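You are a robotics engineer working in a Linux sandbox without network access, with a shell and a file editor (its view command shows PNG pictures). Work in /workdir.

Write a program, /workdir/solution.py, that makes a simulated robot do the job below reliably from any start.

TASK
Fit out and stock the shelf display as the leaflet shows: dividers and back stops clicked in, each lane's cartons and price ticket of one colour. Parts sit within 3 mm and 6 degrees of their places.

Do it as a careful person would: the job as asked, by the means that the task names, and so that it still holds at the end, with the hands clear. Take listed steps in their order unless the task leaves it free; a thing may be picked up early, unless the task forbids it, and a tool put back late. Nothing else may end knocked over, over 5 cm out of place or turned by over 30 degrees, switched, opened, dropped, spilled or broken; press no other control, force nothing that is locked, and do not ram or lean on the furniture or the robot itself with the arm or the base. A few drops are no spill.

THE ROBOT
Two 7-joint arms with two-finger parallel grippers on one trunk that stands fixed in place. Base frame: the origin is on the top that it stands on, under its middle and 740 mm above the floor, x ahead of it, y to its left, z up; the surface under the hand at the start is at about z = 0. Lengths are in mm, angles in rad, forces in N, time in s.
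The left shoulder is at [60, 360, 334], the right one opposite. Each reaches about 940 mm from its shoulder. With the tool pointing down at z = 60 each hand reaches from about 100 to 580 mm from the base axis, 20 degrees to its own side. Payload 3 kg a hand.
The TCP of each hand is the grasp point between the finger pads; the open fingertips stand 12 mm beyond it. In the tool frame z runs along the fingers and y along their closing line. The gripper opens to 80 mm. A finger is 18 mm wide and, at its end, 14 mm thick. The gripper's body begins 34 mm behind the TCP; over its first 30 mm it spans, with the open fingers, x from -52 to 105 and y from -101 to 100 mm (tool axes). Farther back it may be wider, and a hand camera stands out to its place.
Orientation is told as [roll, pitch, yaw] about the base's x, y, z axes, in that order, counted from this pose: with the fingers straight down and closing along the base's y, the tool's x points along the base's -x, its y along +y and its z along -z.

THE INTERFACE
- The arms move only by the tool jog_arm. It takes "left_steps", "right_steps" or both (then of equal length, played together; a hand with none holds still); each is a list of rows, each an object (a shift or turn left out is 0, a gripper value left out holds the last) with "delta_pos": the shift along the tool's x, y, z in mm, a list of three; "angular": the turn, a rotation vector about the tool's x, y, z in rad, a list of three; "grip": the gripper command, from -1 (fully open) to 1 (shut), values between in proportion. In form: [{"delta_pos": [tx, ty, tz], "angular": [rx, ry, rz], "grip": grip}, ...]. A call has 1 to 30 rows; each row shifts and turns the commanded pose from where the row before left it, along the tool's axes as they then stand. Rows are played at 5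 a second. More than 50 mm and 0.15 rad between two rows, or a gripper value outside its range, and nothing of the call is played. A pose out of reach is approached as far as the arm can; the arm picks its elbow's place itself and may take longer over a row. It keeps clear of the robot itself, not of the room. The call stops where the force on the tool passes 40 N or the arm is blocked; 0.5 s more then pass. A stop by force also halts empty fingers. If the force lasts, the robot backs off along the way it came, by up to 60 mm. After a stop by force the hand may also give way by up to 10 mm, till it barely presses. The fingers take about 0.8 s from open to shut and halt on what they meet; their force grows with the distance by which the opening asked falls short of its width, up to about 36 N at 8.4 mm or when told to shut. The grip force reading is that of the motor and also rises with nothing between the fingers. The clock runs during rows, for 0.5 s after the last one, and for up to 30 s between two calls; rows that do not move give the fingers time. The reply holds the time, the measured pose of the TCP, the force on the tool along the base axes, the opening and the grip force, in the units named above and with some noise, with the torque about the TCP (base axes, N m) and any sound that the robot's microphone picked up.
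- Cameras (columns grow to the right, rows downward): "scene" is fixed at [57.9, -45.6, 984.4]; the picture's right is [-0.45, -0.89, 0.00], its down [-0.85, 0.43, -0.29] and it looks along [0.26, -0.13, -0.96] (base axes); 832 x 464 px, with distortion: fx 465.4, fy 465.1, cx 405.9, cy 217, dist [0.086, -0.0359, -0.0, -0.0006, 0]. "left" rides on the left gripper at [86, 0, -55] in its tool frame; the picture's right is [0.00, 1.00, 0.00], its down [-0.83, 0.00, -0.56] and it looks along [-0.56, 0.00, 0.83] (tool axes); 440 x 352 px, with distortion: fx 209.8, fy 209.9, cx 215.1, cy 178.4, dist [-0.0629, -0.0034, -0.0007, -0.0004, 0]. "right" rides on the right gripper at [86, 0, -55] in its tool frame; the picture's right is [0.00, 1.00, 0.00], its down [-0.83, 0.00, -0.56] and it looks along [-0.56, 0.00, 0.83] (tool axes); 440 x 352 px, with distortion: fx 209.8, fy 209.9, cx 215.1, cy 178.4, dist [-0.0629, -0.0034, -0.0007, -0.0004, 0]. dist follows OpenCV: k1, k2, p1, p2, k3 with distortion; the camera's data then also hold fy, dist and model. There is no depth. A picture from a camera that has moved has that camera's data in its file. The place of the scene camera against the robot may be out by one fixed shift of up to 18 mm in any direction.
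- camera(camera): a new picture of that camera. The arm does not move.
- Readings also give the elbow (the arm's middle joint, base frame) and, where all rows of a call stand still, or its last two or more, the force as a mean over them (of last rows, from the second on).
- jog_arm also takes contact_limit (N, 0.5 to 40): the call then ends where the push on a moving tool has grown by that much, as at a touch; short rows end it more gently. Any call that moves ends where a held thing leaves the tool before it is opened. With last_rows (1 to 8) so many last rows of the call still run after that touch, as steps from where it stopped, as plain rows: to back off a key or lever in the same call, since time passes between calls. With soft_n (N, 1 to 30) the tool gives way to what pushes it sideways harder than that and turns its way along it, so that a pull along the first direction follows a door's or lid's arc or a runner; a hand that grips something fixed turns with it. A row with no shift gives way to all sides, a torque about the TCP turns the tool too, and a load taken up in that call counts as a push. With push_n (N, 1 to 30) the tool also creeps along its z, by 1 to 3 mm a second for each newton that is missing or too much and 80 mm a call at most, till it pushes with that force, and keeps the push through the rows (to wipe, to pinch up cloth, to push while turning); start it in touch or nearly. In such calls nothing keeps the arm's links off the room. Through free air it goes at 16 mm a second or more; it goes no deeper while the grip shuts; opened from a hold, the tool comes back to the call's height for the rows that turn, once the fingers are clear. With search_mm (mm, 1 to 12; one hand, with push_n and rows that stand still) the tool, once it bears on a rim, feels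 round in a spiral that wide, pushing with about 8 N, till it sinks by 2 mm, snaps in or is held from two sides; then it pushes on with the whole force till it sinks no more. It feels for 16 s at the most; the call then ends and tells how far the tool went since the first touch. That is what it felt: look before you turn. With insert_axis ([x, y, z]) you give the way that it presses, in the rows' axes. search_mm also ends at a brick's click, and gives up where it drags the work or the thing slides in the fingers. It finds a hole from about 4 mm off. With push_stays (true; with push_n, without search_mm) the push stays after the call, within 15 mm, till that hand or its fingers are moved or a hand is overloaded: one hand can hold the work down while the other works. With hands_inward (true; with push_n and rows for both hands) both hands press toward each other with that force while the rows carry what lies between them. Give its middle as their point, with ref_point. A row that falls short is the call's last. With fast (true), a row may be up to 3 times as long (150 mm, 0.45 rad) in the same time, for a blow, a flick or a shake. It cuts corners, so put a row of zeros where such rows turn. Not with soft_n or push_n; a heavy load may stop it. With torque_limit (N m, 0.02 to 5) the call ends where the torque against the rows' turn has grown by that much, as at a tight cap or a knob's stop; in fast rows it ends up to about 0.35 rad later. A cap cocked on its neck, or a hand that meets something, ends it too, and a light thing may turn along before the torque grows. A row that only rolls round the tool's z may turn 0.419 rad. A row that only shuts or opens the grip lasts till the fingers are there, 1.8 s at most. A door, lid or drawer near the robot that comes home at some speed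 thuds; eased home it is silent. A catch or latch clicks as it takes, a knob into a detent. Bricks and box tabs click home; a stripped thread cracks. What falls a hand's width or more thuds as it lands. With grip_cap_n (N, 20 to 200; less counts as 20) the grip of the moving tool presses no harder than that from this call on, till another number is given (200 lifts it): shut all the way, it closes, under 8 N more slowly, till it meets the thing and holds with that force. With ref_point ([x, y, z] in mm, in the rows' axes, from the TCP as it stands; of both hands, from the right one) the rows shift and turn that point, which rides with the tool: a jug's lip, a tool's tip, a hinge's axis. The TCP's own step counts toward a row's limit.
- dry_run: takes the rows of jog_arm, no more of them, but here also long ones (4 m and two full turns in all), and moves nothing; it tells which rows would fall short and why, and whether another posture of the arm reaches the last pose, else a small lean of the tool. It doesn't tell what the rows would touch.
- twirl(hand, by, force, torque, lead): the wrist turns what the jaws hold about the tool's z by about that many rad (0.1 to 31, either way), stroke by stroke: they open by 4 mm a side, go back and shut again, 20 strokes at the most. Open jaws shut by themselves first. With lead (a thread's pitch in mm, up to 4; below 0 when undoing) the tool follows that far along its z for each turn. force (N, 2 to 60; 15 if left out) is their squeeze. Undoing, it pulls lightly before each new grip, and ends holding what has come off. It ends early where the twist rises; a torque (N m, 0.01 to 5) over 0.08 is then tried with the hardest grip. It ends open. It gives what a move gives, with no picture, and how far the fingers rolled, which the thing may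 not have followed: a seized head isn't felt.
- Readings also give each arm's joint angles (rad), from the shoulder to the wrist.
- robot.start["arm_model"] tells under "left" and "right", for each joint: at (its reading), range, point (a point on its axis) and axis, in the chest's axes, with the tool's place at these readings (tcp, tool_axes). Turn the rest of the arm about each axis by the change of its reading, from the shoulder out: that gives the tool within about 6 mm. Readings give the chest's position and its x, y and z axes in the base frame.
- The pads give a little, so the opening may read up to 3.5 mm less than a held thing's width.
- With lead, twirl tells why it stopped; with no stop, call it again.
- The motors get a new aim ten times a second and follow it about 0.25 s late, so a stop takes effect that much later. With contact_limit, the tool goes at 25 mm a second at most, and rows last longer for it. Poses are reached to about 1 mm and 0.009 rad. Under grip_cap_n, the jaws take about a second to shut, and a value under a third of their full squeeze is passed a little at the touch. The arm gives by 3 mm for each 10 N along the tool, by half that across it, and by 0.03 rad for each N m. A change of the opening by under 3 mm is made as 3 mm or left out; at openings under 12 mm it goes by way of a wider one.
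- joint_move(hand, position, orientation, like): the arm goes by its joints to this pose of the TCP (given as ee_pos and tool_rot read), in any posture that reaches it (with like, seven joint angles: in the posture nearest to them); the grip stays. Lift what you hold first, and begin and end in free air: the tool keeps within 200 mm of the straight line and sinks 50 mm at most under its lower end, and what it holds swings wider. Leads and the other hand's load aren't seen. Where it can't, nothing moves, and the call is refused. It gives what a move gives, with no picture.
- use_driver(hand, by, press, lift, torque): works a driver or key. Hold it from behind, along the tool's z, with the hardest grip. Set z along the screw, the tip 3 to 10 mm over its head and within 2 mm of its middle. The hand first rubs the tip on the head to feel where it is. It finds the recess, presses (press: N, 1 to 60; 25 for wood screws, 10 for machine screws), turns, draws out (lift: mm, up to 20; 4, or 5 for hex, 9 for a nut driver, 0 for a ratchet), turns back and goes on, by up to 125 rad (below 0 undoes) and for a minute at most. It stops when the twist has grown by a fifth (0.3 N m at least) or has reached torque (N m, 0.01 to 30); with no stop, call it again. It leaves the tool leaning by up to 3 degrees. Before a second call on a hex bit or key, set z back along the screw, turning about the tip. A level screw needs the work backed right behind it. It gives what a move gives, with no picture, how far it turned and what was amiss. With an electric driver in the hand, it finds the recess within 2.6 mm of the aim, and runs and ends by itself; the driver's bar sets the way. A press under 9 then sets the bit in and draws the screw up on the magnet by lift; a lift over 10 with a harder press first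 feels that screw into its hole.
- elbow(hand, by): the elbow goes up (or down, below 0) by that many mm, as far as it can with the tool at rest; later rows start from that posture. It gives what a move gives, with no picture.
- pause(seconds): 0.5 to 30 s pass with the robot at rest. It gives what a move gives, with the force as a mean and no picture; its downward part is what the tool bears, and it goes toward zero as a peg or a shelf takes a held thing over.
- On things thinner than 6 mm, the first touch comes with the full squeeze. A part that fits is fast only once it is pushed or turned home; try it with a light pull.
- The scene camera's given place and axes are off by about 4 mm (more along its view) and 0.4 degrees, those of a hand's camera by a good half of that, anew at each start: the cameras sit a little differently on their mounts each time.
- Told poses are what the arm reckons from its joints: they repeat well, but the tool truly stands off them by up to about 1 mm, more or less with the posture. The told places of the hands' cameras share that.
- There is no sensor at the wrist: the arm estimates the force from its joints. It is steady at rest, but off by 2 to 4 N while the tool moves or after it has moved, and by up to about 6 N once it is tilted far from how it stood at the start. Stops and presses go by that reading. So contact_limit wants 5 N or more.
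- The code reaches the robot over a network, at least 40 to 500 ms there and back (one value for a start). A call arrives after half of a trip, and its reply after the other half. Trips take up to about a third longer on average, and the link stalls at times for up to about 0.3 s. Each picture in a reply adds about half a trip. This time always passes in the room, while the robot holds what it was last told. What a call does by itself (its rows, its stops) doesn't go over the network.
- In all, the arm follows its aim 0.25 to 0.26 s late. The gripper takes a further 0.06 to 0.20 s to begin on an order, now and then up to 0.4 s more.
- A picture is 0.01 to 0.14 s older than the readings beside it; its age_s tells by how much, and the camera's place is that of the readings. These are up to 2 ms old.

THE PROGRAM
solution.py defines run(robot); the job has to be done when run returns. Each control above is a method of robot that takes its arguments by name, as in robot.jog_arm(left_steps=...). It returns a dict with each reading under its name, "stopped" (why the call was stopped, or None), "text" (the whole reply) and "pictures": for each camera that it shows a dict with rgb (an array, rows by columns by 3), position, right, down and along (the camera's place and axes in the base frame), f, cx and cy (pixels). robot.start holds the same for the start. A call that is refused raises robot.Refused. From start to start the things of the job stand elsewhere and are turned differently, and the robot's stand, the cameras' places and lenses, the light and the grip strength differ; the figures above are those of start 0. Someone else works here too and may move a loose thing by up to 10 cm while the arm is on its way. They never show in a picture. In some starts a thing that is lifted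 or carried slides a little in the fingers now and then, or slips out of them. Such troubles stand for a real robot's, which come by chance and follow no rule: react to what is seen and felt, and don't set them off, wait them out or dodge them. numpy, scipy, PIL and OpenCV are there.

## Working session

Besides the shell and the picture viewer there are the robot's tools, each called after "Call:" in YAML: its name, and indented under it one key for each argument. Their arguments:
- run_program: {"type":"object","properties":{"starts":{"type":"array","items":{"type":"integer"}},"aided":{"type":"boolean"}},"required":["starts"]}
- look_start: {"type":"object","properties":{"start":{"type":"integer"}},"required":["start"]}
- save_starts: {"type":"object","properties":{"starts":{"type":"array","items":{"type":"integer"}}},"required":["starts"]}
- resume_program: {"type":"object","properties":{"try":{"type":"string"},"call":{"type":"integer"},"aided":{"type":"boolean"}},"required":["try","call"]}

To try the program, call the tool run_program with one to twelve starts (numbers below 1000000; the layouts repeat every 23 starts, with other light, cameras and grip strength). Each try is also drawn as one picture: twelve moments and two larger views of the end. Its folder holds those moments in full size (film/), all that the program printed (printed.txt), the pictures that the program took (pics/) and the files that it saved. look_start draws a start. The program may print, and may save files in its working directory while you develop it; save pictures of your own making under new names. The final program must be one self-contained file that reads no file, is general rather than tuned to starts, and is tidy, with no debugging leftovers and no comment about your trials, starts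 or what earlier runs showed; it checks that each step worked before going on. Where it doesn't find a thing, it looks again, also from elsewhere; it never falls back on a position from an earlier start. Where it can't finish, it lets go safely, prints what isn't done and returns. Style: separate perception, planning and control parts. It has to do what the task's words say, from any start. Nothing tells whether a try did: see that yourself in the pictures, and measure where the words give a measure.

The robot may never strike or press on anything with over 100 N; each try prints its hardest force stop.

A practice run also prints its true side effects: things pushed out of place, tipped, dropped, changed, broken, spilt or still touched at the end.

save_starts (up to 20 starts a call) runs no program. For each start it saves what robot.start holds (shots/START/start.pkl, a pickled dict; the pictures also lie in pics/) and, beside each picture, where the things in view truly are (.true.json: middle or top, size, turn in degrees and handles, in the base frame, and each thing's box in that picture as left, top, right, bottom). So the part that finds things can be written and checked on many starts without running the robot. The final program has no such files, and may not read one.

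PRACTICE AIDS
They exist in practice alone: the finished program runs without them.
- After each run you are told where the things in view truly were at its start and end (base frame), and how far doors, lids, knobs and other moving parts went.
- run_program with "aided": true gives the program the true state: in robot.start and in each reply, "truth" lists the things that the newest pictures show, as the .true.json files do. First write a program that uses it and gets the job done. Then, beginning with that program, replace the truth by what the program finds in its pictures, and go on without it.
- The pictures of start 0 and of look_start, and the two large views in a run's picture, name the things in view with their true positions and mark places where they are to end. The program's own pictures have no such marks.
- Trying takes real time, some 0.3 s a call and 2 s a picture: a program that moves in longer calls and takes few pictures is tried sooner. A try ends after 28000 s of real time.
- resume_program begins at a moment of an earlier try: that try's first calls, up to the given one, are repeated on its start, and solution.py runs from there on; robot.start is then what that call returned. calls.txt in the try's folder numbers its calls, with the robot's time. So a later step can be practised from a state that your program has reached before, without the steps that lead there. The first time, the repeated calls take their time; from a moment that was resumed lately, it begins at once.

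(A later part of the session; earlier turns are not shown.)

```bash
cd /workdir; cat src/a_geometry.py src/b_robot.py src/d_models.py
```

```text
import contextlib
import copy
import functools
import heapq
import itertools
from collections import Counter
from dataclasses import dataclass, field

import cv2
import numpy as np
from scipy.spatial.transform import Rotation

# =============================================================================
# GEOMETRY  (mm, rad; a pose is a 4 x 4 matrix)
# =============================================================================

X, Y, Z = np.eye(3)
TOOL_DOWN = np.diag([-1.0, 1.0, -1.0])


def _plane_turn(angle, i, j):
    angle = np.asarray(angle, float)
    turn = np.zeros(angle.shape + (3, 3))
    turn[..., i, i] = turn[..., j, j] = np.cos(angle)
    turn[..., j, i] = np.sin(angle)
    turn[..., i, j] = -np.sin(angle)
    turn[..., 3 - i - j, 3 - i - j] = 1.0
    return turn


def rot_x(angle):
    return _plane_turn(angle, 1, 2)


def rot_y(angle):
    return _plane_turn(angle, 2, 0)


def rot_z(angle):
    return _plane_turn(angle, 0, 1)


def rot_of(vector):
    return cv2.Rodrigues(np.asarray(vector, float))[0]


def rotvec_of(turn):
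    sine = axial(turn)
    angle = np.arctan2(np.linalg.norm(sine), (np.trace(turn) - 1) / 2)
    return unit(sine) * angle if angle < 3 else Rotation.from_matrix(turn).as_rotvec()


def axial(turn):
    """A turn's axis times the sine of its angle."""
    return (turn[..., (2, 0, 1), (1, 2, 0)] - turn[..., (1, 2, 0), (2, 0, 1)]) / 2


def pose(place=(0, 0, 0), turn=None):
    out = np.eye(4)
    out[:3, 3] = place
    if turn is not None:
        out[:3, :3] = turn
    return out


def flat_pose(x, y, yaw, z=0.0):
    return pose((x, y, z), rot_z(yaw))


def inverse(a):
    return pose(-a[:3, :3].T @ a[:3, 3], a[:3, :3].T)


def shifted(a, shift):
    return pose(a[:3, 3] + shift, a[:3, :3])


def apply(a, points):
    return np.asarray(points, float) @ a[:3, :3].T + a[:3, 3]


def yaw_of(a):
    return np.arctan2(a[1, 0], a[0, 0])


def is_upright(a):
    return a[2, 2] > 0.9


def wrap(angle):
    return (angle + np.pi) % (2 * np.pi) - np.pi


def unit(vector):
    vector = np.asarray(vector, float)
    return vector / np.maximum(np.linalg.norm(vector, axis=-1, keepdims=True), 1e-12)


def apart(a, b):
    """Distance and angle between two poses."""
    return np.linalg.norm(a[:3, 3] - b[:3, 3]), np.linalg.norm(rotvec_of(a[:3, :3].T @ b[:3, :3]))


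def between(a, b, share):
    turn = a[:3, :3] @ rot_of(share * rotvec_of(a[:3, :3].T @ b[:3, :3]))
    return pose(a[:3, 3] + share * (b[:3, 3] - a[:3, 3]), turn)


def spaced(poses, step):
    """The poses along a chain of straight lines, at most `step` mm and 0.1 rad apart."""
    chain = [poses[0]]
    for goal in poses[1:]:
        distance, angle = apart(chain[-1], goal)
        count = max(1, int(np.ceil(max(distance / step, angle / 0.1))))
        chain += [between(chain[-1], goal, (k + 1) / count) for k in range(count)]
    return chain


def grid_of(*values):
    """All combinations of the values, one to a row."""
    return np.stack(np.meshgrid(*values, indexing="ij"), -1).reshape(-1, len(values))


CORNER_SIGNS = np.array(list(itertools.product((-1.0, 1.0), repeat=3)))


class Boxes:
    """A set of oriented boxes."""

    def __init__(self, middle=(), half=(), axes=None):
        self.middle = np.array(middle, float).reshape(-1, 3)
        self.half = np.array(half, float).reshape(-1, 3)
        self.axes = np.tile(np.eye(3), (len(self.middle), 1, 1)) if axes is None else np.array(axes, float)

    @staticmethod
    def spanning(*spans):
        """Boxes along the axes, each given as (x0, x1, y0, y1, z0, z1)."""
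        spans = np.array(spans, float).reshape(-1, 3, 2)
        return Boxes(spans.mean(2), np.abs(spans[:, :, 1] - spans[:, :, 0]) / 2)

    @staticmethod
    def joined(sets):
        sets = [Boxes()] + list(sets)
        return Boxes(*(np.concatenate([getattr(s, key) for s in sets]) for key in ("middle", "half", "axes")))

    def __len__(self):
        return len(self.middle)

    def __add__(self, other):
        return Boxes.joined([self, other])

    def __getitem__(self, which):
        return Boxes(self.middle[which], self.half[which], self.axes[which].reshape(-1, 3, 3))

    def at(self, where):
        return Boxes(apply(where, self.middle), self.half, where[:3, :3] @ self.axes)

    def grown(self, by):
        return Boxes(self.middle, self.half + by, self.axes)

    def corners(self):
        return (self.middle[:, None] + np.einsum("kij,kcj->kci", self.axes, self.half[:, None] * CORNER_SIGNS))

    def skin(self, step):
        """Points spread over the boxes' faces, and for each its outward normal times the area that it stands for."""
        points, areas = [], []
        for middle, half, axes in zip(self.middle, self.half, self.axes):
            counts = np.ceil(2 * half / step)
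            ticks = [((np.arange(n) + 0.5) * 2 / n - 1) * h for n, h in zip(counts, half)]
            for k, side in itertools.product(range(3), (-1, 1)):
                face = grid_of(*ticks[:k], [side * half[k]], *ticks[k + 1:])
                points.append(middle + face @ axes.T)
                areas.append(np.tile(side * axes[:, k] * 4 * half.prod() / half[k] / len(face), (len(face), 1)))
        return np.vstack(points), np.vstack(areas)

    def distance(self, points):
        """Signed distance of each point from each box: shape (..., boxes)."""
        points = np.asarray(points, np.float32)
        flat, offsets = points.reshape(-1, 3), np.einsum("ki,kij->jk", self.middle, self.axes).astype(np.float32)
        x, y, z = (np.abs(flat @ self.axes[:, :, k].T.astype(np.float32) - offsets[k]) - self.half[:, k].astype(np.float32)
                   for k in range(3))
        outside = np.sqrt(np.maximum(x, 0) ** 2 + np.maximum(y, 0) ** 2 + np.maximum(z, 0) ** 2)
        return (outside + np.minimum(np.maximum(np.maximum(x, y), z), 0)).reshape(points.shape[:-1] + (len(self),))

    def gap(self, other):
        """Least gap between two sets along their separating axes; below 0 where they overlap."""
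        if not len(self) or not len(other):
            return np.inf
        reach = other.distance(self.middle) - np.linalg.norm(self.half, axis=1)[:, None]
        i, j = np.nonzero(reach < 30.0)
        if not len(i):
            return reach.min()
        a, b = self.axes[i].transpose(0, 2, 1), other.axes[j].transpose(0, 2, 1)
        axes = np.concatenate([a, b, np.cross(a[:, :, None], b[:, None]).reshape(-1, 9, 3)], 1)
        length = np.linalg.norm(axes, axis=-1)
        axes = axes / np.maximum(length, 1e-6)[..., None]
        gaps = np.abs(axes @ (self.middle[i] - other.middle[j])[..., None])[..., 0]
        gaps -= (np.abs(axes @ self.axes[i]) * self.half[i][:, None]).sum(-1)
        gaps -= (np.abs(axes @ other.axes[j]) * other.half[j][:, None]).sum(-1)
        return min(np.where(length > 1e-3, gaps, -np.inf).max(1).min(), 30.0)

    def blocks(self, eye, points, slack=0.5):
        """Which of the points are hidden from the eye by a box."""
        if not len(self) or not len(points):
            return np.zeros(len(points), bool)
        start = np.einsum("ki,kij->kj", eye - self.middle, self.axes)
        ray = np.einsum("ni,kij->nkj", points - eye, self.axes)
        ray = np.where(np.abs(ray) < 1e-9, 1e-9, ray)
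        half = np.maximum(self.half - slack, 0.05)
        t0, t1 = (-half - start) / ray, (half - start) / ray
        enter, leave = np.minimum(t0, t1).max(-1), np.maximum(t0, t1).min(-1)
        return ((enter < leave) & (enter < 1) & (leave > 0)).any(1)


# =============================================================================
# THE ROBOT'S BODY: kinematics and shape
# =============================================================================

HANDS = ("left", "right")
SHOULDER = {"left": np.array([60.0, 360.0, 334.0]), "right": np.array([60.0, -360.0, 334.0])}
JOINT_SIGN = {"left": np.array([-1.0, 1, -1, 1, -1, 1, -1]), "right": np.ones(7)}
MIRROR = {"left": np.array([1.0, -1, 1]), "right": np.ones(3)}
JOINT_LOW = np.array([-2.862, -1.728, -2.862, 0.105, -2.862, -0.576, -3.648])
JOINT_HIGH = np.array([2.862, 1.728, 2.862, 3.037, 2.862, 2.7, 2.077])
UPPER_ARM = np.array([82.5, 0.0, 316.0])
FOREARM = np.array([-82.5, 0.0, 384.0])
WRIST_TO_TCP = np.array([-88.0, 0.0, 207.0])
FULL_OPENING = 80.0
FINGER_REACH = 12.0

# Spheres (x, y, z, radius) that wrap the right arm's links, in the frames of link_frames().
LINK_SPHERES = [
    [(0, 0, -300, 76), (0, 0, -240, 66), (-70, 30, -290, 72), (-70, -30, -290, 72)],
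    [(0, -74, 0, 58), (0, -30, -10, 60), (0, -30, -65, 58), (0, -8, -120, 58), (0, 0, -170, 58)],
    [(0, 74, 0, 58), (0, 30, 10, 60), (0, 30, 65, 58), (0, 8, 120, 58), (0, 0, 170, 58)],
    [(0, 0, 216, 58), (20, 10, 260, 58), (82, 60, 316, 54), (70, 20, 305, 56)],
    [(0, -20, 0, 56), (0, -60, 0, 54), (-45, -25, 35, 58), (-82, 0, 75, 58), (-82, 0, 120, 58)],
    [(0, 0, -220, 58), (0, 45, -180, 52), (0, 78, -135, 42), (0, 88, -95, 42), (0, 85, -50, 45), (0, 78, 0, 54)],
    [(0, 0, 0, 56), (-45, 0, 0, 54), (-88, 0, -42, 52), (-88, 0, 0, 50), (-88, 0, 40, 50)],
    [(0, 0, -130, 50), (0, 68, -125, 36), (0, -68, -125, 36)]
    + [(0, y, z, 38) for y in (-72, -24, 24, 72) for z in (-90, -60)]
    + [(55, 0, -95, 25), (86, 0, -62, 26), (0, 40, -12, 26), (0, -40, -12, 26)],
]
SPHERE_LINK = np.concatenate([[link] * len(spheres) for link, spheres in enumerate(LINK_SPHERES)])
SPHERES = np.concatenate(LINK_SPHERES).astype(float)
HAND_LINK = 7
TRUNK = (Boxes.spanning((-70, 80, -45, 45, 0, 110))
         + Boxes.spanning((-30, 30, -25, 25, 0, 1200)).at(pose((0, 0, 100), rot_y(-0.22))))

# The robot keeps its hands out of a drum round each arm's foot.
FOOT_ROOM = Boxes.joined(Boxes.spanning((-103, 103, -20, 20, 0, 150)).at(flat_pose(*SHOULDER[hand][:2], k * np.pi / 8))
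                         for hand in HANDS for k in range(8))

PALM = Boxes.spanning((-23, 23, -103, 103, -50, -34), (-31, 31, -103, 103, -112, -50), (-53, -30, -19, 19, -81, -43),
                      (74, 108, -14, 14, -81, -48), (28, 80, -8, 8, -100, -68), (-48, 48, -92, 92, -160, -112))


def finger_boxes(opening):
    inner = opening / 2
    return Boxes.spanning(*[(-half, half, side * (inner + near), side * (inner + far), *span) for side in (-1, 1)
                            for half, near, far, span in ((9, 0, 14, (-3, 12)), (9.5, 6, 18, (-9, -3)),
                                                          (10, 10, 24, (-16, -9)), (11, 4, 28, (-34, -16)))])


def hand_boxes(opening):
    return PALM + finger_boxes(opening)


def link_frames(hand, joints):
    """(origin, axes) of the foot and the seven links, for one posture or an array of them."""
    q = np.asarray(joints, float) * JOINT_SIGN[hand]
    shoulder = np.broadcast_to(SHOULDER[hand], q.shape[:-1] + (3,))
    r1 = rot_z(q[..., 0])
    r2 = r1 @ rot_y(q[..., 1])
    r3 = r2 @ rot_z(q[..., 2])
    r4 = r3 @ rot_y(q[..., 3])
    r5 = r4 @ rot_z(q[..., 4])
    r6 = r5 @ rot_y(q[..., 5])
    elbow = shoulder + r3 @ UPPER_ARM
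    wrist = elbow + r4 @ FOREARM
    return [(shoulder, rot_z(0 * q[..., 0])), (shoulder, r1), (shoulder, r2), (shoulder, r3), (elbow, r4),
            (wrist, r5), (wrist, r6), (wrist + r6 @ WRIST_TO_TCP, r6 @ rot_z(q[..., 6]))]


def tool_pose(hand, joints):
    return pose(*link_frames(hand, joints)[HAND_LINK])


def sphere_places(hand, joints, load=None):
    """Middles of the arm's spheres, followed by those of the load (given in the tool's frame)."""
    frames = link_frames(hand, joints)
    local = [SPHERES[SPHERE_LINK == link, :3] * MIRROR[hand] for link in range(len(frames))]
    if load is not None:
        local[HAND_LINK] = np.vstack([local[HAND_LINK], load[:, :3]])
    return np.concatenate([origin[..., None, :] + points @ np.swapaxes(axes, -1, -2)
                           for (origin, axes), points in zip(frames, local)], -2)


def postures(hand, tool, count=72, margin=0.06):
    """All postures that reach the tool pose, sampled along the last joint."""
    sign = JOINT_SIGN[hand]
    q7 = np.linspace(JOINT_LOW[6] + margin + 1e-6, JOINT_HIGH[6] - margin - 1e-6, count) * sign[6]
    r6 = tool[:3, :3] @ rot_z(-q7)
    wrist = tool[:3, 3] - SHOULDER[hand] - r6 @ WRIST_TO_TCP
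    upper, fore = np.linalg.norm(UPPER_ARM), np.linalg.norm(FOREARM)
    cosine = ((wrist ** 2).sum(1) - upper ** 2 - fore ** 2) / (2 * upper * fore)
    q4 = np.arccos(np.clip(cosine, -1, 1)) + np.arcsin(UPPER_ARM[0] / upper) - np.arcsin(FOREARM[0] / fore)
    from_forearm = -(FOREARM + rot_y(-q4) @ UPPER_ARM)
    from_wrist = -np.einsum("nji,nj->ni", r6, wrist)
    ratio = from_forearm[:, 2] / np.hypot(from_wrist[:, 0], from_wrist[:, 2])
    possible = (cosine < 0.985) & (np.abs(ratio) < 1)
    found = []
    for wrist_side in (1, -1):
        q6 = wrap(wrist_side * np.arccos(np.clip(ratio, -1, 1)) - np.arctan2(from_wrist[:, 0], from_wrist[:, 2]))
        turned = np.einsum("nij,nj->ni", rot_y(q6), from_wrist)
        q5 = wrap(np.arctan2(from_forearm[:, 1], from_forearm[:, 0]) - np.arctan2(turned[:, 1], turned[:, 0]))
        r3 = r6 @ rot_y(-q6) @ rot_z(-q5) @ rot_y(-q4)
        for side in (1, -1):
            q1 = np.arctan2(side * r3[:, 1, 2], side * r3[:, 0, 2])
            q2 = side * np.arccos(np.clip(r3[:, 2, 2], -1, 1))
            q3 = np.arctan2(side * r3[:, 2, 1], -side * r3[:, 2, 0])
            q = np.stack([q1, q2, q3, q4, q5, q6, q7], 1) * sign
            found.append(q[possible & (limit_margin(q) >= margin)])
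    return np.vstack(found)


def limit_margin(joints):
    return np.minimum(joints - JOINT_LOW, JOINT_HIGH - joints).min(-1)


def jacobian(hand, frames):
    """Tool shift (in units of 300 mm) and turn for each joint's turn: shape (..., 6, 7)."""
    levers = np.stack([frames[HAND_LINK][0] - origin for origin, _ in frames[1:]], -1) / 300.0
    axes = np.stack([axes[..., :, 1 if k % 2 else 2] for k, (_, axes) in enumerate(frames[1:])], -1) * JOINT_SIGN[hand]
    return np.concatenate([np.cross(axes, levers, axis=-2), axes], -2)


def follow(hand, joints, tool, rounds=6):
    """The postures that reach a nearby tool pose with the least change, and whether they do."""
    joints = np.array(joints, float)
    for _ in range(rounds + 1):
        frames = link_frames(hand, joints)
        place, axes = frames[HAND_LINK]
        error = np.concatenate([(tool[:3, 3] - place) / 300.0, axial(tool[:3, :3] @ np.swapaxes(axes, -1, -2))], -1)
        if np.abs(error).max() < 1e-3:
            break
        jac = jacobian(hand, frames)
        square = jac @ np.swapaxes(jac, -1, -2) + 1e-4 * np.eye(6)
        joints += np.clip((np.swapaxes(jac, -1, -2) @ np.linalg.solve(square, error[..., None]))[..., 0], -0.4, 0.4)
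    return joints, np.abs(error).max(-1) < 3e-3


# =============================================================================
# THE KIT: shapes of its parts, each upright on its origin with its front toward -y
# =============================================================================

PLATE = 7.0  # thickness of the base's plate
BOARD = 8.0  # thickness of the boards that the parts come on
CLIP_HEIGHT = 8.0
PITCH = 66.0
LANES = PITCH * np.array([-1, 0, 1])
DIVIDER_PLACES = PITCH * np.array([-1.5, -0.5, 0.5, 1.5])
HEADER_ROW, STOP_ROW, CARTON_ROWS, FENCE_ROW, TICKET_ROW = 86.0, 34.0, (-2.5, -39.5), -64.0, -88.0
LANE_COLOURS = ("blue", "orange", "green")
HALF_TURN = pose(turn=rot_z(np.pi))
BLEED = 0.3  # how far a bright background eats into a dark block's outline


def base_model():
    """The base's edges and boxes: a plate with walled sockets, which narrow from their mouths to the parts' size."""
    lines, spans = [], [(-113, 113, -98, 98, 0, PLATE)]
    floor, mouth, outer = 0.45, 1.5, 3.5

    def wall(a, b, outward, height, corners=(0, 0), free=True):
        a, b, outward = np.array([*a, PLATE]), np.array([*b, PLATE]), np.array([*outward, 0.0])
        for facing, low, high in ((-outward, floor, mouth), (outward, outer, outer))[:1 + free]:
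            for shift, cue in ((low * outward, "dark"), (high * outward + height * Z, "light")):
                lines.append(Edges.line(a + shift, b + shift, facing, -Z, cue))
        along = outer * unit(b - a)
        spans.append(np.column_stack([a - corners[0] * along + mouth * outward,
                                      b + corners[1] * along + outer * outward + height * Z]).ravel())

    def slot(x, y, kind, free_ends=True):
        length, width = kind.size[:2] / 2
        for side in (-1, 1):
            wall((x - length, y + side * width), (x + length, y + side * width), (0, side), kind.rim)
            wall((x + side * length, y - width), (x + side * length, y + width), (side, 0), kind.rim, (1, 1), free_ends)

    def seat(x, closed, open_end, kind, free_sides=True):
        width, back = kind.size[0] / 2, np.sign(closed - open_end)
        wall((x - width, closed), (x + width, closed), (0, back), kind.rim)
        for side in (-1, 1):
            inner = x + side * width
            wall((inner, closed), (inner, open_end), (side, 0), kind.rim, (1, 0), free_sides or abs(inner) > 100)

    for x in DIVIDER_PLACES:
        seat(x, 70, 58, DIVIDER)
        seat(x, -70, -58, DIVIDER, False)
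    for x in LANES:
        seat(x, STOP_ROW + 17, STOP_ROW - 17, STOP)
        slot(x, FENCE_ROW, FENCE, False)
        slot(x, TICKET_ROW, TICKET)
    slot(0, HEADER_ROW, HEADER)
    for side in (-1, 1):
        lines.append(Edges.line((-113, side * 98, PLATE - 0.5), (113, side * 98, PLATE - 0.5), Z, side * Y, "grey", 4))
        lines.append(Edges.line((side * 113, -98, PLATE - 0.5), (side * 113, 98, PLATE - 0.5), Z, side * X, "grey", 4))
    return Edges.joined(lines), Boxes.spanning(*spans)


def pad_edges(opening):
    """The outline of the dark finger pads, in the tool's frame."""
    lines = []
    for side in (-1, 1):
        corners = [(x, 0.3 + side * (opening / 2 + y), z) for x, y, z in
                   ((-9.0, 2, -5.4), (-9.0, 8.36, -5.4), (8.6, 9.44, -4.5), (8.6, 9.27, 9.5), (8.6, 1.5, 9.5))]
        faces = ((-Z, -X), (-Z, side * Y), (X, side * Y), (X, Z))
        lines += [Edges.line(a, b, *pair, "dark", step=1.5) for a, b, pair in zip(corners, corners[1:], faces)]
    return Edges.joined(lines)


def leaflet_model():
    """The outline of the leaning A3 sheet and of its view from above, and the room that its stand takes."""
    lines = []
    for (left, right, low, high), cue in (((-210, 210, 0, 297), "grey"), (LEAFLET_PLAN, "dark")):
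        corners = [(left, high, 0), (left, low, 0), (right, low, 0), (right, high, 0)]
        for a, b, side in zip(corners, corners[1:], (-X, -Y, X)):
            lines.append(Edges.line(a, b, Z, side, cue, crease=True, step=6))
    boxes = Boxes.spanning((-212, 212, 0, 300, -12, 2)).at(LEAFLET_SHEET)
    boxes += Boxes.spanning(*[(-212, 212, 10 + 0.577 * high, 215, 0, high) for high in (70, 140, 210)])
    return Edges.joined(lines).at(LEAFLET_SHEET), boxes


class Kind:
    """A kind of part. `outline` gives its edges for a colour, and `sides` the turns that lay it on its other faces."""

    def __init__(self, name, size, rim, colours, boxes=None, outline=None, sides=(), reversible=True, clicks=False):
        self.name, self.size, self.rim, self.colours, self.clicks = name, np.array(size, float), rim, colours, clicks
        self.middle = self.size[2] / 2 * Z
        self.boxes = boxes or Boxes(self.middle, self.size / 2)
        self.edges = {colour: (outline or self._block)(colour) for colour in colours}
        self.skin = self.boxes.skin(4.0 if max(size) < 100 else 8.0)
        self.likenesses = [np.eye(4), HALF_TURN] if reversible else [np.eye(4)]
        self.rests = [np.eye(4)]
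        for turn in sides:
            lying = pose(-turn @ self.middle, turn)
            self.rests.append(shifted(lying, -self.boxes.at(lying).corners()[..., 2].min() * Z))

    def rest_of(self, where):
        """The rest that is most like a pose, but for a turn about the vertical and for the part's symmetries."""
        rests = [rest @ like for rest in self.rests for like in self.likenesses]
        return max(rests, key=lambda rest: rest[2, :3] @ where[2, :3])

    def _block(self, colour):
        x, y, z = self.size / (2, 2, 1) - BLEED * (self.size[1] > 10)
        return Edges.prism([(-y, 0), (y, 0), (y, z), (-y, z)], x, colour, 2.5 if x < 50 else 5)


def stop_outline(colour):
    return (Edges.prism([(-17, 0), (17, 0), (17, 6), (-13, 6), (-13, 58), (-17, 58)], 18, colour, 2.0)
            + Edges.prism([(-13, 6), (13, 6), (-13, 37.5)], 1.7, colour, 3.0))


def fence_outline(colour):
    """A fence is half clear and shows mostly by its top, whose ends therefore count for more."""
    ends = [Edges.line((x, -1.5, 38), (x, 1.5, 38), Z, x * X, colour, 0.5, True, 0.6) for x in (-22, 22)]
    return Edges.joined([Edges.prism([(-1.5, 0), (1.5, 0), (1.5, 38), (-1.5, 38)], 22, colour), *ends])


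QUARTER = np.pi / 2
DIVIDER = Kind("divider", (7, 140, 50), 10, ("white",),
               Boxes.spanning((-3.5, 3.5, 0, 70, 0, 50), (-3.5, 3.5, -70, 0, 0, 27))
               + Boxes.spanning((-3.5, 3.5, 0, 73.7, -22, 0)).at(pose((0, -70, 27), rot_x(np.arctan2(23, 70)))),
               lambda colour: Edges.prism([(-70, 0), (70, 0), (70, 50), (0, 50), (-70, 27)], 3.5, colour, 3),
               (rot_y(QUARTER), rot_y(-QUARTER)), reversible=False, clicks=True)
STOP = Kind("back stop", (36, 34, 58), 6, ("purple",),
            Boxes.spanning((-18, 18, -17, -13, 0, 58), (-18, 18, -13, 17, 0, 6), (-2, 2, -13, 4, 6, 17),
                           (-2, 2, -13, -6, 17, 29)),
            stop_outline, (rot_x(QUARTER), rot_y(QUARTER), rot_y(-QUARTER), rot_x(-np.pi + np.arctan2(52, 30))),
            reversible=False, clicks=True)
FENCE = Kind("fence", (44, 3, 38), 10, ("white",), outline=fence_outline, sides=(rot_x(QUARTER),))
CARTON = Kind("carton", (50, 34, 80), 0, LANE_COLOURS, sides=(rot_x(QUARTER), rot_y(QUARTER)))
TICKET = Kind("ticket", (48, 3, 30), 7, LANE_COLOURS, sides=(rot_x(QUARTER),))
HEADER = Kind("header", (200, 4, 125), 21, ("yellow",), sides=(rot_x(QUARTER),))

# Pairs of socket walls by which the base can be gripped, each with its pose on the base.
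HANDLES = [(kind, flat_pose(x, y, yaw, PLATE)) for kind, y, yaw in (
    (Kind("header's slot", (18, 11, 21), 0, ("dark",)), HEADER_ROW, 0),
    (Kind("stop's seat", (18, 43, 6), 0, ("dark",)), STOP_ROW - 7, QUARTER),
    (Kind("front slots", (18, 34, 7), 0, ("dark",)), (FENCE_ROW + TICKET_ROW) / 2, 0)) for x in LANES]


@dataclass
class Holder:
    """A board with clips, and the parts that stand in them as (kind, x, y)."""
    board: tuple
    stands: list
    clips: list

    def boxes(self):
        return Boxes.spanning((*self.board, 0, BOARD), *[(*clip, BOARD, BOARD + CLIP_HEIGHT) for clip in self.clips])

    def poses(self):
        return [(kind, pose((x, y, BOARD))) for kind, x, y in self.stands]


RACK = Holder((-103, 103, -80, 166), [(DIVIDER, x, 0) for x in (-69, -23, 23, 69)] + [(HEADER, 0, 155)],
              [(x - 7, x + 7, y - 8, y + 8) for x in (-69, -23, 23, 69) for y in (-52, 52)]
              + [(x - 10, x + 10, 149, 161) for x in (-74, 74)])
TRAY = Holder((-113, 113, -70, 93), [(kind, x, y) for kind, y in ((FENCE, 0), (TICKET, -48)) for x in (-75, 0, 75)],
              [(x - 13, x + 13, y - 5, y + 5) for x in (-75, 0, 75) for y in (0, -48)])
TRAY_STOPS = [pose((x, 66, BOARD)) for x in (-75, 0, 75)]
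LEAFLET_SHEET = pose(turn=rot_x(np.pi / 3))
LEAFLET_PLAN = (61.5, 140.5, 13, 81.5)
BASE_EDGES, BASE_BOXES = base_model()
LEAFLET_EDGES, LEAFLET_BOXES = leaflet_model()
BASE_BULK = Boxes.spanning((-113, 113, -98, 98, 0, PLATE + 10), (-105, 105, 80, 92, 0, PLATE + 21))


@dataclass(eq=False)
class Seat:
    """A part's place in the base's frame; `lane` counts from the left, for parts that go by colour."""
    kind: Kind
    pose: np.ndarray
    lane: int = None

    def colour(self, lanes):
        return self.kind.colours[0] if self.lane is None else lanes[self.lane]


def lane_seats(kind, y):
    return [Seat(kind, pose((LANES[lane], y, PLATE)), lane if len(kind.colours) > 1 else None) for lane in (1, 0, 2)]


# The leaflet's steps. Within a step the middle lane comes first, which leaves the most room for the fingers.
STEPS = [[Seat(DIVIDER, pose((x, 0, PLATE))) for x in DIVIDER_PLACES],
         lane_seats(STOP, STOP_ROW), lane_seats(FENCE, FENCE_ROW), *[lane_seats(CARTON, y) for y in CARTON_ROWS],
         lane_seats(TICKET, TICKET_ROW), [Seat(HEADER, pose((0, HEADER_ROW, PLATE)))]]
SEATS = [seat for step in STEPS for seat in step]
```

```bash
cd /workdir; cat src/e_workplace.py src/e_zwatch.py src/h_rig.py src/i_arms.py
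```

```text
# =============================================================================
# PERCEPTION: what is known of the workplace
# =============================================================================

BENCH_FRONT = -85.0
TALLEST = 270.0  # nothing on the bench stands higher than this
TALLEST_PART = 140.0
TALLEST_LOOSE = 90.0


@dataclass(eq=False)
class Part:
    kind: Kind
    colour: str
    pose: np.ndarray
    seat: Seat = None
    mishaps: Counter = field(default_factory=Counter)  # for each hand and grasp

    @property
    def edges(self):
        return self.kind.edges[self.colour]

    @property
    def name(self):
        return self.kind.name if len(self.kind.colours) == 1 else f"{self.colour} {self.kind.name}"

    def boxes(self):
        return self.kind.boxes.at(self.pose)

    def middle(self):
        return apply(self.pose, self.kind.middle)


class Workplace:
    """The bench and the things on it, as the pictures have shown them."""

    def __init__(self):
        self.ahead = self.right = 0.0
        self.leaflet = self.lanes = self.base = self.base_home = self.rack = self.tray = None
        self.parts, self.lost = [], []

    def holders(self):
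        return [(holder, where) for holder, where in ((RACK, self.rack), (TRAY, self.tray)) if where is not None]

    def left(self):
        """Where the kit ends to the left; other people's things may stand beyond."""
        boxes = Boxes.joined([holder.boxes().at(where) for holder, where in self.holders()] + [BASE_BOXES.at(self.base)])
        return boxes.corners()[..., 1].max() + 25

    def room(self, height=0.0):
        """Walls, leaflet and the bench, filled to a height; what is not known is taken to be full."""
        known = all(thing is not None for thing in (self.leaflet, self.base, self.rack))
        left = self.left() if known else -2500
        boxes = Boxes.spanning((BENCH_FRONT, 1500, -2500, 2500, -100, height if known else TALLEST_PART),
                               (self.ahead, 1500, -2500, 2500, 0, 2000), (-1000, 1500, -2500, self.right, 0, 2000),
                               (170, 400, left, 2500, 0, 75), (400, 1500, left, 2500, 0, TALLEST))
        return boxes + LEAFLET_BOXES.at(self.leaflet) if known else boxes

    def things(self, without=(), fine=True):
        """The base, the holders and the parts."""
        fixed = [holder.boxes().at(where) for holder, where in self.holders()]
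        if self.base is not None:
            fixed.append((BASE_BOXES if fine else BASE_BULK).at(self.base))
        return Boxes.joined(fixed + [part.boxes() for part in self.parts if part not in without])

    def candidates(self, seat):
        return [part for part in self.parts
                if part.kind is seat.kind and part.colour == seat.colour(self.lanes) and not part.seat]

    def open_seats(self, seats):
        return [seat for seat in seats if all(part.seat is not seat for part in self.parts)]

    def on_base(self):
        return [part for part in self.parts if part.seat or self.floor_at(part.middle()) == PLATE]

    def move_base(self, where):
        """Notes a new pose of the base, and of the parts that ride on it."""
        where = flat_pose(*where[:2, 3], yaw_of(where))
        for part in self.on_base():
            part.pose = where @ inverse(self.base) @ part.pose
        self.base = where

    def lose(self, part):
        part.seat = None
        self.parts = [other for other in self.parts if other is not part]
        self.lost.append(part)

    def note(self, part, where, seat=None):
        part.pose, part.seat = where, seat
        self.parts = [other for other in self.parts if other is not part] + [part]
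        self.lost = [other for other in self.lost if other is not part]

    def without(self, parts, base=False):
        other = copy.copy(self)
        other.parts, other.base = [part for part in self.parts if part not in parts], None if base else self.base
        return other

    def filled(self, seats):
        """The workplace as it will be once these seats are filled."""
        later = self
        for seat in seats:
            later = later.without(later.candidates(seat)[:1])
            later.parts.append(Part(seat.kind, seat.colour(self.lanes), self.base @ seat.pose, seat))
        return later

    def floor_at(self, point):
        """The height of what a thing would lie on there, or None beyond the kit's part of the bench."""
        if not (BENCH_FRONT < point[0] < self.ahead and self.right < point[1] < 640):
            return None
        boards = [(holder.boxes(), where) for holder, where in self.holders()] + [(BASE_BOXES, self.base)]
        for boxes, where in boards:
            if where is not None and boxes[:1].at(where).distance((point[0], point[1], 1.0))[0] <= 0:
                return 2 * boxes.half[0, 2]
        return 0.0

    def is_open_ground(self, point):
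        """Whether a part of the kit could be at this spot."""
        spot = np.array([point[0], point[1], 30.0])
        return (self.floor_at(point) is not None and point[1] < self.left() + 100
                and LEAFLET_BOXES.at(self.leaflet).distance(spot).min() > 5)

    def note_walls(self, views):
        """The walls stand where the bench is seen to end, and beyond wherever the arms have been."""
        arms = np.vstack([sphere_places(hand, views[0].joints[hand]) for hand in HANDS])
        radius = np.tile(SPHERES[:, 3], 2)
        ahead, right = bench_ends(views)
        self.ahead, self.right = max(ahead, (arms[:, 0] + radius).max()), min(right, (arms[:, 1] - radius).min())

    def read_survey(self, views):
        """Finds the kit as it was laid out, and tells what is missing."""
        def on_board(point):
            return None if self.floor_at(point) is None else BOARD

        self.base = self.base_home = find_base(views)
        self.leaflet, self.lanes = find_leaflet(views)
        headers = find_loose(views, HEADER, "yellow", HEADER.rests[:1], on_board, Boxes())[:2]
        self.rack = find_holder(RACK, [where @ like @ inverse(RACK.poses()[-1][1]) for _, where in headers
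                                       for like in HEADER.likenesses], views)
        stops = find_loose(views, STOP, "purple", STOP.rests[:1], on_board, Boxes())[:3]
        self.tray = find_holder(TRAY, [where @ inverse(stand) for _, where in stops for stand in TRAY_STOPS], views)
        self.parts = [Part(kind, kind.colours[0], where @ stand)
                      for holder, where in self.holders() for kind, stand in holder.poses()]
        tickets = [part for part in self.parts if part.kind is TICKET]
        for ticket, colour in zip(tickets, ticket_colours(views, [part.pose for part in tickets], self.things(tickets))):
            ticket.colour = colour
        missing = [name for name in ("leaflet", "base", "rack", "tray") if getattr(self, name) is None]
        for kind, colour, count in [(STOP, "purple", 3)] + [(CARTON, colour, 2) for colour in LANE_COLOURS]:
            found = find_loose(views, kind, colour, kind.rests, self.floor_at, self.things())
            found = [Part(kind, colour, where) for score, where in found[:count] if score > 0.12]
            self.parts += found
            missing += [kind.name] * (count - len(found))
        return missing

    def marks(self):
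        """Things that stand flat and sharp enough to calibrate the cameras on."""
        return ([(BASE_EDGES[::2], self.base)] + [(holder_model(holder)[0], where) for holder, where in self.holders()]
                + [(part.edges, part.pose) for part in self.parts if part.kind is CARTON and part.pose[2, 2] > 0.999])


# =============================================================================
# PERCEPTION: keeping up with what moves
# =============================================================================

ENOUGH_EDGES = 30
FOUND = 0.15  # the least score of a part that is found anew
NEIGHBOURHOOD = 190.0
FREE_STANDING = [(STOP, "purple")] + [(CARTON, colour) for colour in LANE_COLOURS]


@dataclass
class Sighting(Fit):
    """A part's fit, and how well the colours bear it out; that is 0 for pale parts."""
    tint: float

    def is_above(self, match):
        return self.seen >= ENOUGH_EDGES and self.match >= match

    def is_below(self, match):
        return self.seen >= ENOUGH_EDGES and self.match < match

    def is_gone(self):
        return self.is_below(0.25) and self.tint <= 0


class Watch:
    """Keeps what is known of the workplace in step with new pictures."""

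    def __init__(self, place):
        self.place = place

    def locate(self, part, views, doubt, free=False):
        """Fits a part near its known pose; one that does not stand squarely, or is `free`, may also tilt."""
        kind, where, others = part.kind, part.pose, self.place.things([part])
        doubts = (doubt, doubt, 2 * doubt / kind.size[:2].max(), min(doubt, 4.0), *[min(doubt / 35, 0.12)] * 2)
        count = 6 if free or where[2, 2] < 0.99999 else 3
        for _ in range(4 if count == 6 else 1):
            found = fit(part.edges, kind.boxes, where, views, doubts[:count], ALL_MOVES[:count], others)
            where, is_steady = found.pose, not differ(kind, where, found.pose, 1.0, 0.03)
            if is_steady:
                break
        tint = 0.0 if part.colour == "white" else agreement(views, kind, part.colour, where, others)
        return Sighting(where if free else self._settled(kind, where), found.match, found.seen, tint)

    def _settled(self, kind, where):
        """The pose in which the part rests squarely on what is under it, if that is near."""
        rest, middle = kind.rest_of(where), apply(where, kind.middle)
        square = flat_pose(0, 0, yaw_of(where @ inverse(rest)), self.place.floor_at(middle) or 0.0) @ rest
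        square = shifted(square, (middle - apply(square, kind.middle)) * (1, 1, 0))
        return where if differ(kind, where, square, 1.8, 0.06) else square

    def locate_base(self, views, doubt):
        """The base's pose as these pictures give it, its height included; None if they show that it is not there."""
        others = Boxes.joined(part.boxes() for part in self.place.parts)
        found = fit(BASE_EDGES, BASE_BOXES, self.place.base, views, (doubt, doubt, doubt / 120, 0.8), LEVEL_MOVES, others)
        if found.seen < 2 * ENOUGH_EDGES:
            return self.place.base
        if found.match < 0.3:
            return None
        self.place.move_base(found.pose)
        return found.pose

    def locate_held(self, part, held, view):
        """A part's pose in the tool's frame. One picture tells little of its distance, but it slides only downward."""
        (x, y, z), tcp, where = view.tool[:3, :3].T, view.tool[:3, 3], view.tool @ held

        def fitted(guess, direction, shift, turn):
            moves = np.array([[*direction, 0, 0, 0], [0, 0, 0, *y], [*y, 0, 0, 0], [0, 0, 0, *x], [0, 0, 0, *z]])
            return fit(part.edges, part.kind.boxes, guess, [view], (shift, turn, 0.8, 0.012, 0.012), moves, pivot=tcp)

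        down = unit(y * y[2] - Z)
        still = fitted(where, unit(np.cross(y, apply(where, part.kind.middle) - view.eye)), 1.5, 0.02)
        slid = max((fitted(shifted(where, by * down), down, 4.0, 0.15) for by in (3, 10, 17)), key=lambda one: one.match)
        lead = 0.0 if differ(part.kind, where, still.pose, 1.4, 0.04) else 0.1
        return inverse(view.tool) @ (slid if slid.match > still.match + lead else still).pose

    def locate_offered(self, part, where, view, giving):
        """The pose of a part that the other hand holds out."""
        return fit(part.edges, part.kind.boxes, where, [view], (3, 3, 0.03, 3, 0.03, 0.03), ALL_MOVES, giving).pose

    def surprises(self, view, point):
        """Spots near a point where a picture misses a free-standing part, or shows one where none is known."""
        place = self.place
        spots = [part.middle() for part in place.parts if (part.kind, part.colour) in FREE_STANDING and not part.seat
                 and is_near(part.middle(), point) and self.locate(part, [view], 4.0).is_gone()]
        rest = view.without(Boxes.joined(part.boxes() for part in place.parts).grown(6.0))
        for _, colour in FREE_STANDING:
            patches = cv2.morphologyEx((rest.votes(colour) > 0.8).astype(np.uint8), cv2.MORPH_OPEN, np.ones((7, 7)))
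            _, _, stats, centres = cv2.connectedComponentsWithStats(patches)
            for area, centre in zip(stats[1:, cv2.CC_STAT_AREA], centres[1:]):
                spot = view.at_height(centre, 30.0)
                size = area * (np.linalg.norm(spot - view.eye) / view.focal[0]) ** 2
                if size > 700 and is_near(spot, point) and place.is_open_ground(spot):
                    spots.append(spot)
        return spots

    def update(self, views, point):
        """Goes by pictures from several sides of a point: finds the base and the parts there anew."""
        place = self.place
        if self.locate_base(views, 8.0) is None:
            where = find_base(views)
            if where is not None:
                place.move_base(where)
                place.base_home = place.base
        sightings = {part: self.locate(part, views, 6.0, free=bool(part.seat))
                     for part in place.parts if is_near(part.middle(), point, 50.0)}
        for part, found in sightings.items():
            if found.is_above(0.45) and (not part.seat or differ(part.kind, part.pose, found.pose, 3.0, 0.1)):
                place.note(part, found.pose)
        doubtful = {part: found for part, found in sightings.items()
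                    if found.is_gone() or found.is_below(0.45) and not part.seat and part.colour != "white"}
        unseen = [part for part in place.parts if (part.kind, part.colour) in FREE_STANDING and not part.seat
                  and not (part in sightings and sightings[part].seen >= ENOUGH_EDGES)]
        for part in self._search(views, doubtful, unseen):
            if part in doubtful and doubtful[part].is_gone() and doubtful[part].is_below(0.15):
                place.lose(part)

    def _search(self, views, doubtful, unseen):
        """Looks for lost and doubtful parts wherever no other is known; returns those that were not found."""
        place, sought = self.place, self.place.lost + list(doubtful) + unseen
        known = Boxes.joined(part.boxes() for part in place.parts if part not in doubtful)
        views = [view.without(known.grown(3.0)) for view in views]
        for kind, colour in dict.fromkeys((part.kind, part.colour) for part in sought):
            for score, where in find_loose(views, kind, colour, kind.rests, place.floor_at, known):
                owners = [part for part in sought if (part.kind, part.colour) == (kind, colour)]
                if not owners or not place.is_open_ground(where[:3, 3]) or kind.boxes.at(where).gap(known) < -3:
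                    continue
                part = min(owners, key=lambda one: misplacement(kind, one.pose, where)[0] + 500 * (one in unseen))
                to_beat = 1.3 * doubtful[part].match * doubtful[part].tint if part in doubtful else 0.0
                if score > max(to_beat, FOUND * (1 + (part in unseen))):
                    sought.remove(part)
                    if not part.seat or differ(kind, part.pose, where, 3.0, 0.1):
                        place.note(part, where)
        return sought


def is_near(spot, point, more=0.0):
    return np.linalg.norm((spot - point)[:2]) < NEIGHBOURHOOD + more


def differ(kind, a, b, distance, angle):
    """Whether two poses of a part lie farther apart than this."""
    return bool(np.any(np.array(misplacement(kind, a, b)) > (distance, angle)))


# =============================================================================
# CONTROL: the robot's calls
# =============================================================================

class Setback(Exception):
    """A step did not work out; the job goes on from what it knows, after a new look at `point` if that is given."""

    def __init__(self, what, point=None):
        super().__init__(what)
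        self.point = point


class Rig:
    """The robot's controls in terms of poses, with its latest readings."""

    def __init__(self, robot):
        self.robot, self.reply = robot, robot.start
        self.aim = {hand: self.tool(hand) for hand in HANDS}
        self.told_mount = {hand: inverse(self.tool(hand)) @ View(robot.start["pictures"][hand]).camera
                           for hand in HANDS}
        self.mount = dict(self.told_mount)
        self.snaps = 0

    def _call(self, control, **arguments):
        reply = getattr(self.robot, control)(**arguments)
        self.snaps += sum(line.startswith("heard") and "snap" in line for line in reply.get("text", "").splitlines())
        return reply

    def joints(self, hand):
        return np.array(self.reply[hand + "_joint angles"], float)

    def tool(self, hand):
        turn = Rotation.from_euler("xyz", self.reply[hand + "_tool_rot"]).as_matrix() @ TOOL_DOWN
        return pose(self.reply[hand + "_ee_pos"], turn)

    def opening(self, hand):
        return float(self.reply[hand + "_finger_gap"])

    def force(self, hand):
        return np.array(self.reply[hand + "_force"], float)

    def view(self, hand, picture):
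        view = View(picture, hand, self.opening(hand), {side: self.joints(side) for side in HANDS})
        view.tool = view.camera @ inverse(self.told_mount[hand])
        view.mount_at(self.mount[hand])
        return view

    def look(self, hand):
        return self.view(hand, self._call("camera", camera=hand)["pictures"][hand])

    def hop(self, hand, joints):
        """A short move by the joints; tells whether the robot took it on."""
        tool = tool_pose(hand, joints)
        angles = Rotation.from_matrix(tool[:3, :3] @ TOOL_DOWN).as_euler("xyz")
        try:
            self.reply = self._call("joint_move", hand=hand, position=tool[:3, 3].tolist(),
                                    orientation=angles.tolist(), like=joints.tolist())
        except self.robot.Refused:
            return False
        self.aim[hand] = self.tool(hand) if self.reply["stopped"] else tool
        if self.reply["stopped"]:
            raise Setback(f"the {hand} arm was {self.reply['stopped']}", self.aim[hand][:3, 3])
        return True

    def jog(self, hand, *tools, step=10.0, rest=0, **limits):
        """Moves the tool along straight lines by `step` mm a row, and tells whether it got there."""
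        chain = spaced([self.aim[hand], *tools], step)
        chain += chain[-1:] * rest
        for first in range(0, len(chain) - 1, 30):
            some = chain[first:first + 31]
            self.reply = self._call("jog_arm", **{hand + "_steps": rows_along(some)}, **limits)
            self.aim[hand] = some[-1]
            if self.reply["stopped"] or "push_n" in limits:
                here = self.tool(hand)
                on_line = "row's line" in (self.reply["stopped"] or "")
                self.aim[hand] = min(spaced(some, 0.2), key=lambda tool: apart(tool, here)[0]) if on_line else here
            if self.reply["stopped"]:
                return False
        return True

    def corrected(self, hand, tool):
        """What to aim at to reach a tool pose, given by how much the arm now lags behind its aim."""
        aim, here = self.aim[hand], self.tool(hand)
        return pose(tool[:3, 3] + aim[:3, 3] - here[:3, 3], aim[:3, :3] @ here[:3, :3].T @ tool[:3, :3])

    def set_fingers(self, hand, opening, **limits):
        command = float(np.clip(1 - 2 * opening / FULL_OPENING, -1, 1))
        self.reply = self._call("jog_arm", **{hand + "_steps": [{"grip": command}]}, **limits)


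def rows_along(tools):
    changes = [inverse(a) @ b for a, b in zip(tools, tools[1:])]
    return [{"delta_pos": change[:3, 3].tolist(), "angular": rotvec_of(change[:3, :3]).tolist()} for change in changes]


# =============================================================================
# CONTROL: moving through free space and looking round
# =============================================================================

SURVEY_HEIGHT = 410.0
LONGEST_HOP = 520.0


class NoWay(Setback):
    pass


class Arms:
    """Moves one arm at a time round what is known of the workplace."""

    def __init__(self, rig, place):
        self.rig, self.place = rig, place
        self.hold = None
        self.rng = np.random.default_rng(0)

    def load(self):
        """The boxes of the part that a hand holds."""
        return self.hold.boxes().at(self.rig.tool(self.hold.hand)) if self.hold else Boxes()

    def look(self, hand):
        """A picture in which a held part is blanked out."""
        return self.rig.look(hand).without(self.load().grown(1.0))

    def space(self, hand, height=TALLEST_PART, other=None):
        """The room for an arm that is to stay above a height."""
        obstacles, load = self.place.room(height) + self.place.things(fine=False), None
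        if self.hold and self.hold.hand == hand:
            load = spheres_round(self.hold.boxes())
        elif other is None:
            obstacles += self.load()
        return Space(hand, obstacles, self.rig.joints(other_hand(hand)) if other is None else other, load)

    def go(self, hand, joints):
        """Goes to a posture, keeping above the parts as far as the way's two ends allow."""
        space, ends = self.space(hand), np.array([self.rig.joints(hand), joints])
        lowest = (sphere_places(hand, ends, space.load)[..., 2] - space.radius)[:, space.link >= 2].min()
        way = self.space(hand, np.clip(lowest - 15, 0, TALLEST_PART)).way(*ends, self.rng)
        if way is None:
            raise NoWay(f"the {hand} arm finds no free way")
        for goal in way:
            start = self.rig.joints(hand)
            count = int(np.ceil(np.linalg.norm((goal - start) * JOINT_SWEEP) / LONGEST_HOP))
            for k in range(count):
                self._hop(hand, start + (goal - start) * (k + 1) / count)

    def _hop(self, hand, joints, halvings=2):
        """One move by the joints; if that is refused, shorter ones, and in the end rows of the tool."""
        start = self.rig.joints(hand)
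        if self.rig.hop(hand, joints):
            return
        if halvings:
            self._hop(hand, (start + joints) / 2, halvings - 1)
            self._hop(hand, joints, halvings - 1)
            return
        self.rig.jog(hand, *[tool_pose(hand, q) for q in np.linspace(start, joints, 5)[1:]], step=15)
        if np.linalg.norm((self.rig.joints(hand) - joints) * JOINT_SWEEP) > 150:
            raise NoWay(f"the {hand} arm does not reach a posture")

    def rise(self, hand, height):
        """Draws the hand straight up, as far as that is within easy reach."""
        tool, joints = self.rig.aim[hand], self.rig.joints(hand)
        for _ in range(int(np.ceil((height - tool[2, 3]) / 20))):
            joints, reached = follow(hand, joints, shifted(tool, 20 * Z))
            if not reached or limit_margin(joints) < 0.03:
                break
            tool = shifted(tool, 20 * Z)
        if tool is not self.rig.aim[hand]:
            self.rig.jog(hand, tool, step=20)

    def park(self, hand):
        if np.abs(self.rig.joints(hand) - PARKED).max() > 0.15:
            self.rise(hand, TALLEST_PART + 50)
            self.go(hand, PARKED)

    def look_from(self, hands, cameras):
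        """A picture from the first of the camera poses that one of the hands can take, or None."""
        spaces = [self.space(hand, other=PARKED) for hand in hands]
        for camera, space in itertools.product(cameras, spaces):
            hand = space.hand
            joints, cost = space.rated_postures([camera @ inverse(self.rig.mount[hand])], margin=15)
            if len(joints) and cost[0] < 4:
                self.park(other_hand(hand))
                self.rise(hand, TALLEST_PART + 50)
                effort = np.linalg.norm((joints - self.rig.joints(hand)) * JOINT_SWEEP, axis=1) / 1000
                with contextlib.suppress(NoWay):
                    self.go(hand, joints[np.argmin(cost + effort)])
                    return self.look(hand)
        return None

    def look_round(self, point, distance, headings, hands=None):
        """Pictures of a point from several sides."""
        hands = hands or nearest_hands(point[1])
        views = [self.look_from(hands, cameras_round(point, distance, heading)) for heading in headings]
        return [view for view in views if view]

    def sweep(self, columns):
        """Pictures of the bench from high up: along each column from the near side and from the far side."""
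        views = []
        for hand in HANDS:
            mine = [y for y in columns if nearest_hands(y)[0] == hand]
            for x, y, heading in [(250, y, 0.0) for y in mine] + [(540, y, np.pi) for y in mine[::-1]]:
                cameras = [camera_pose((x + shift, y, SURVEY_HEIGHT), heading + turn, 0.35)
                           for shift in (0, 50, -50) for turn in (0, 0.4, -0.4)]
                views.append(self.look_from([hand], cameras))
        return [view for view in views if view]


def nearest_hands(y):
    return HANDS if y > -60 else HANDS[::-1]
```

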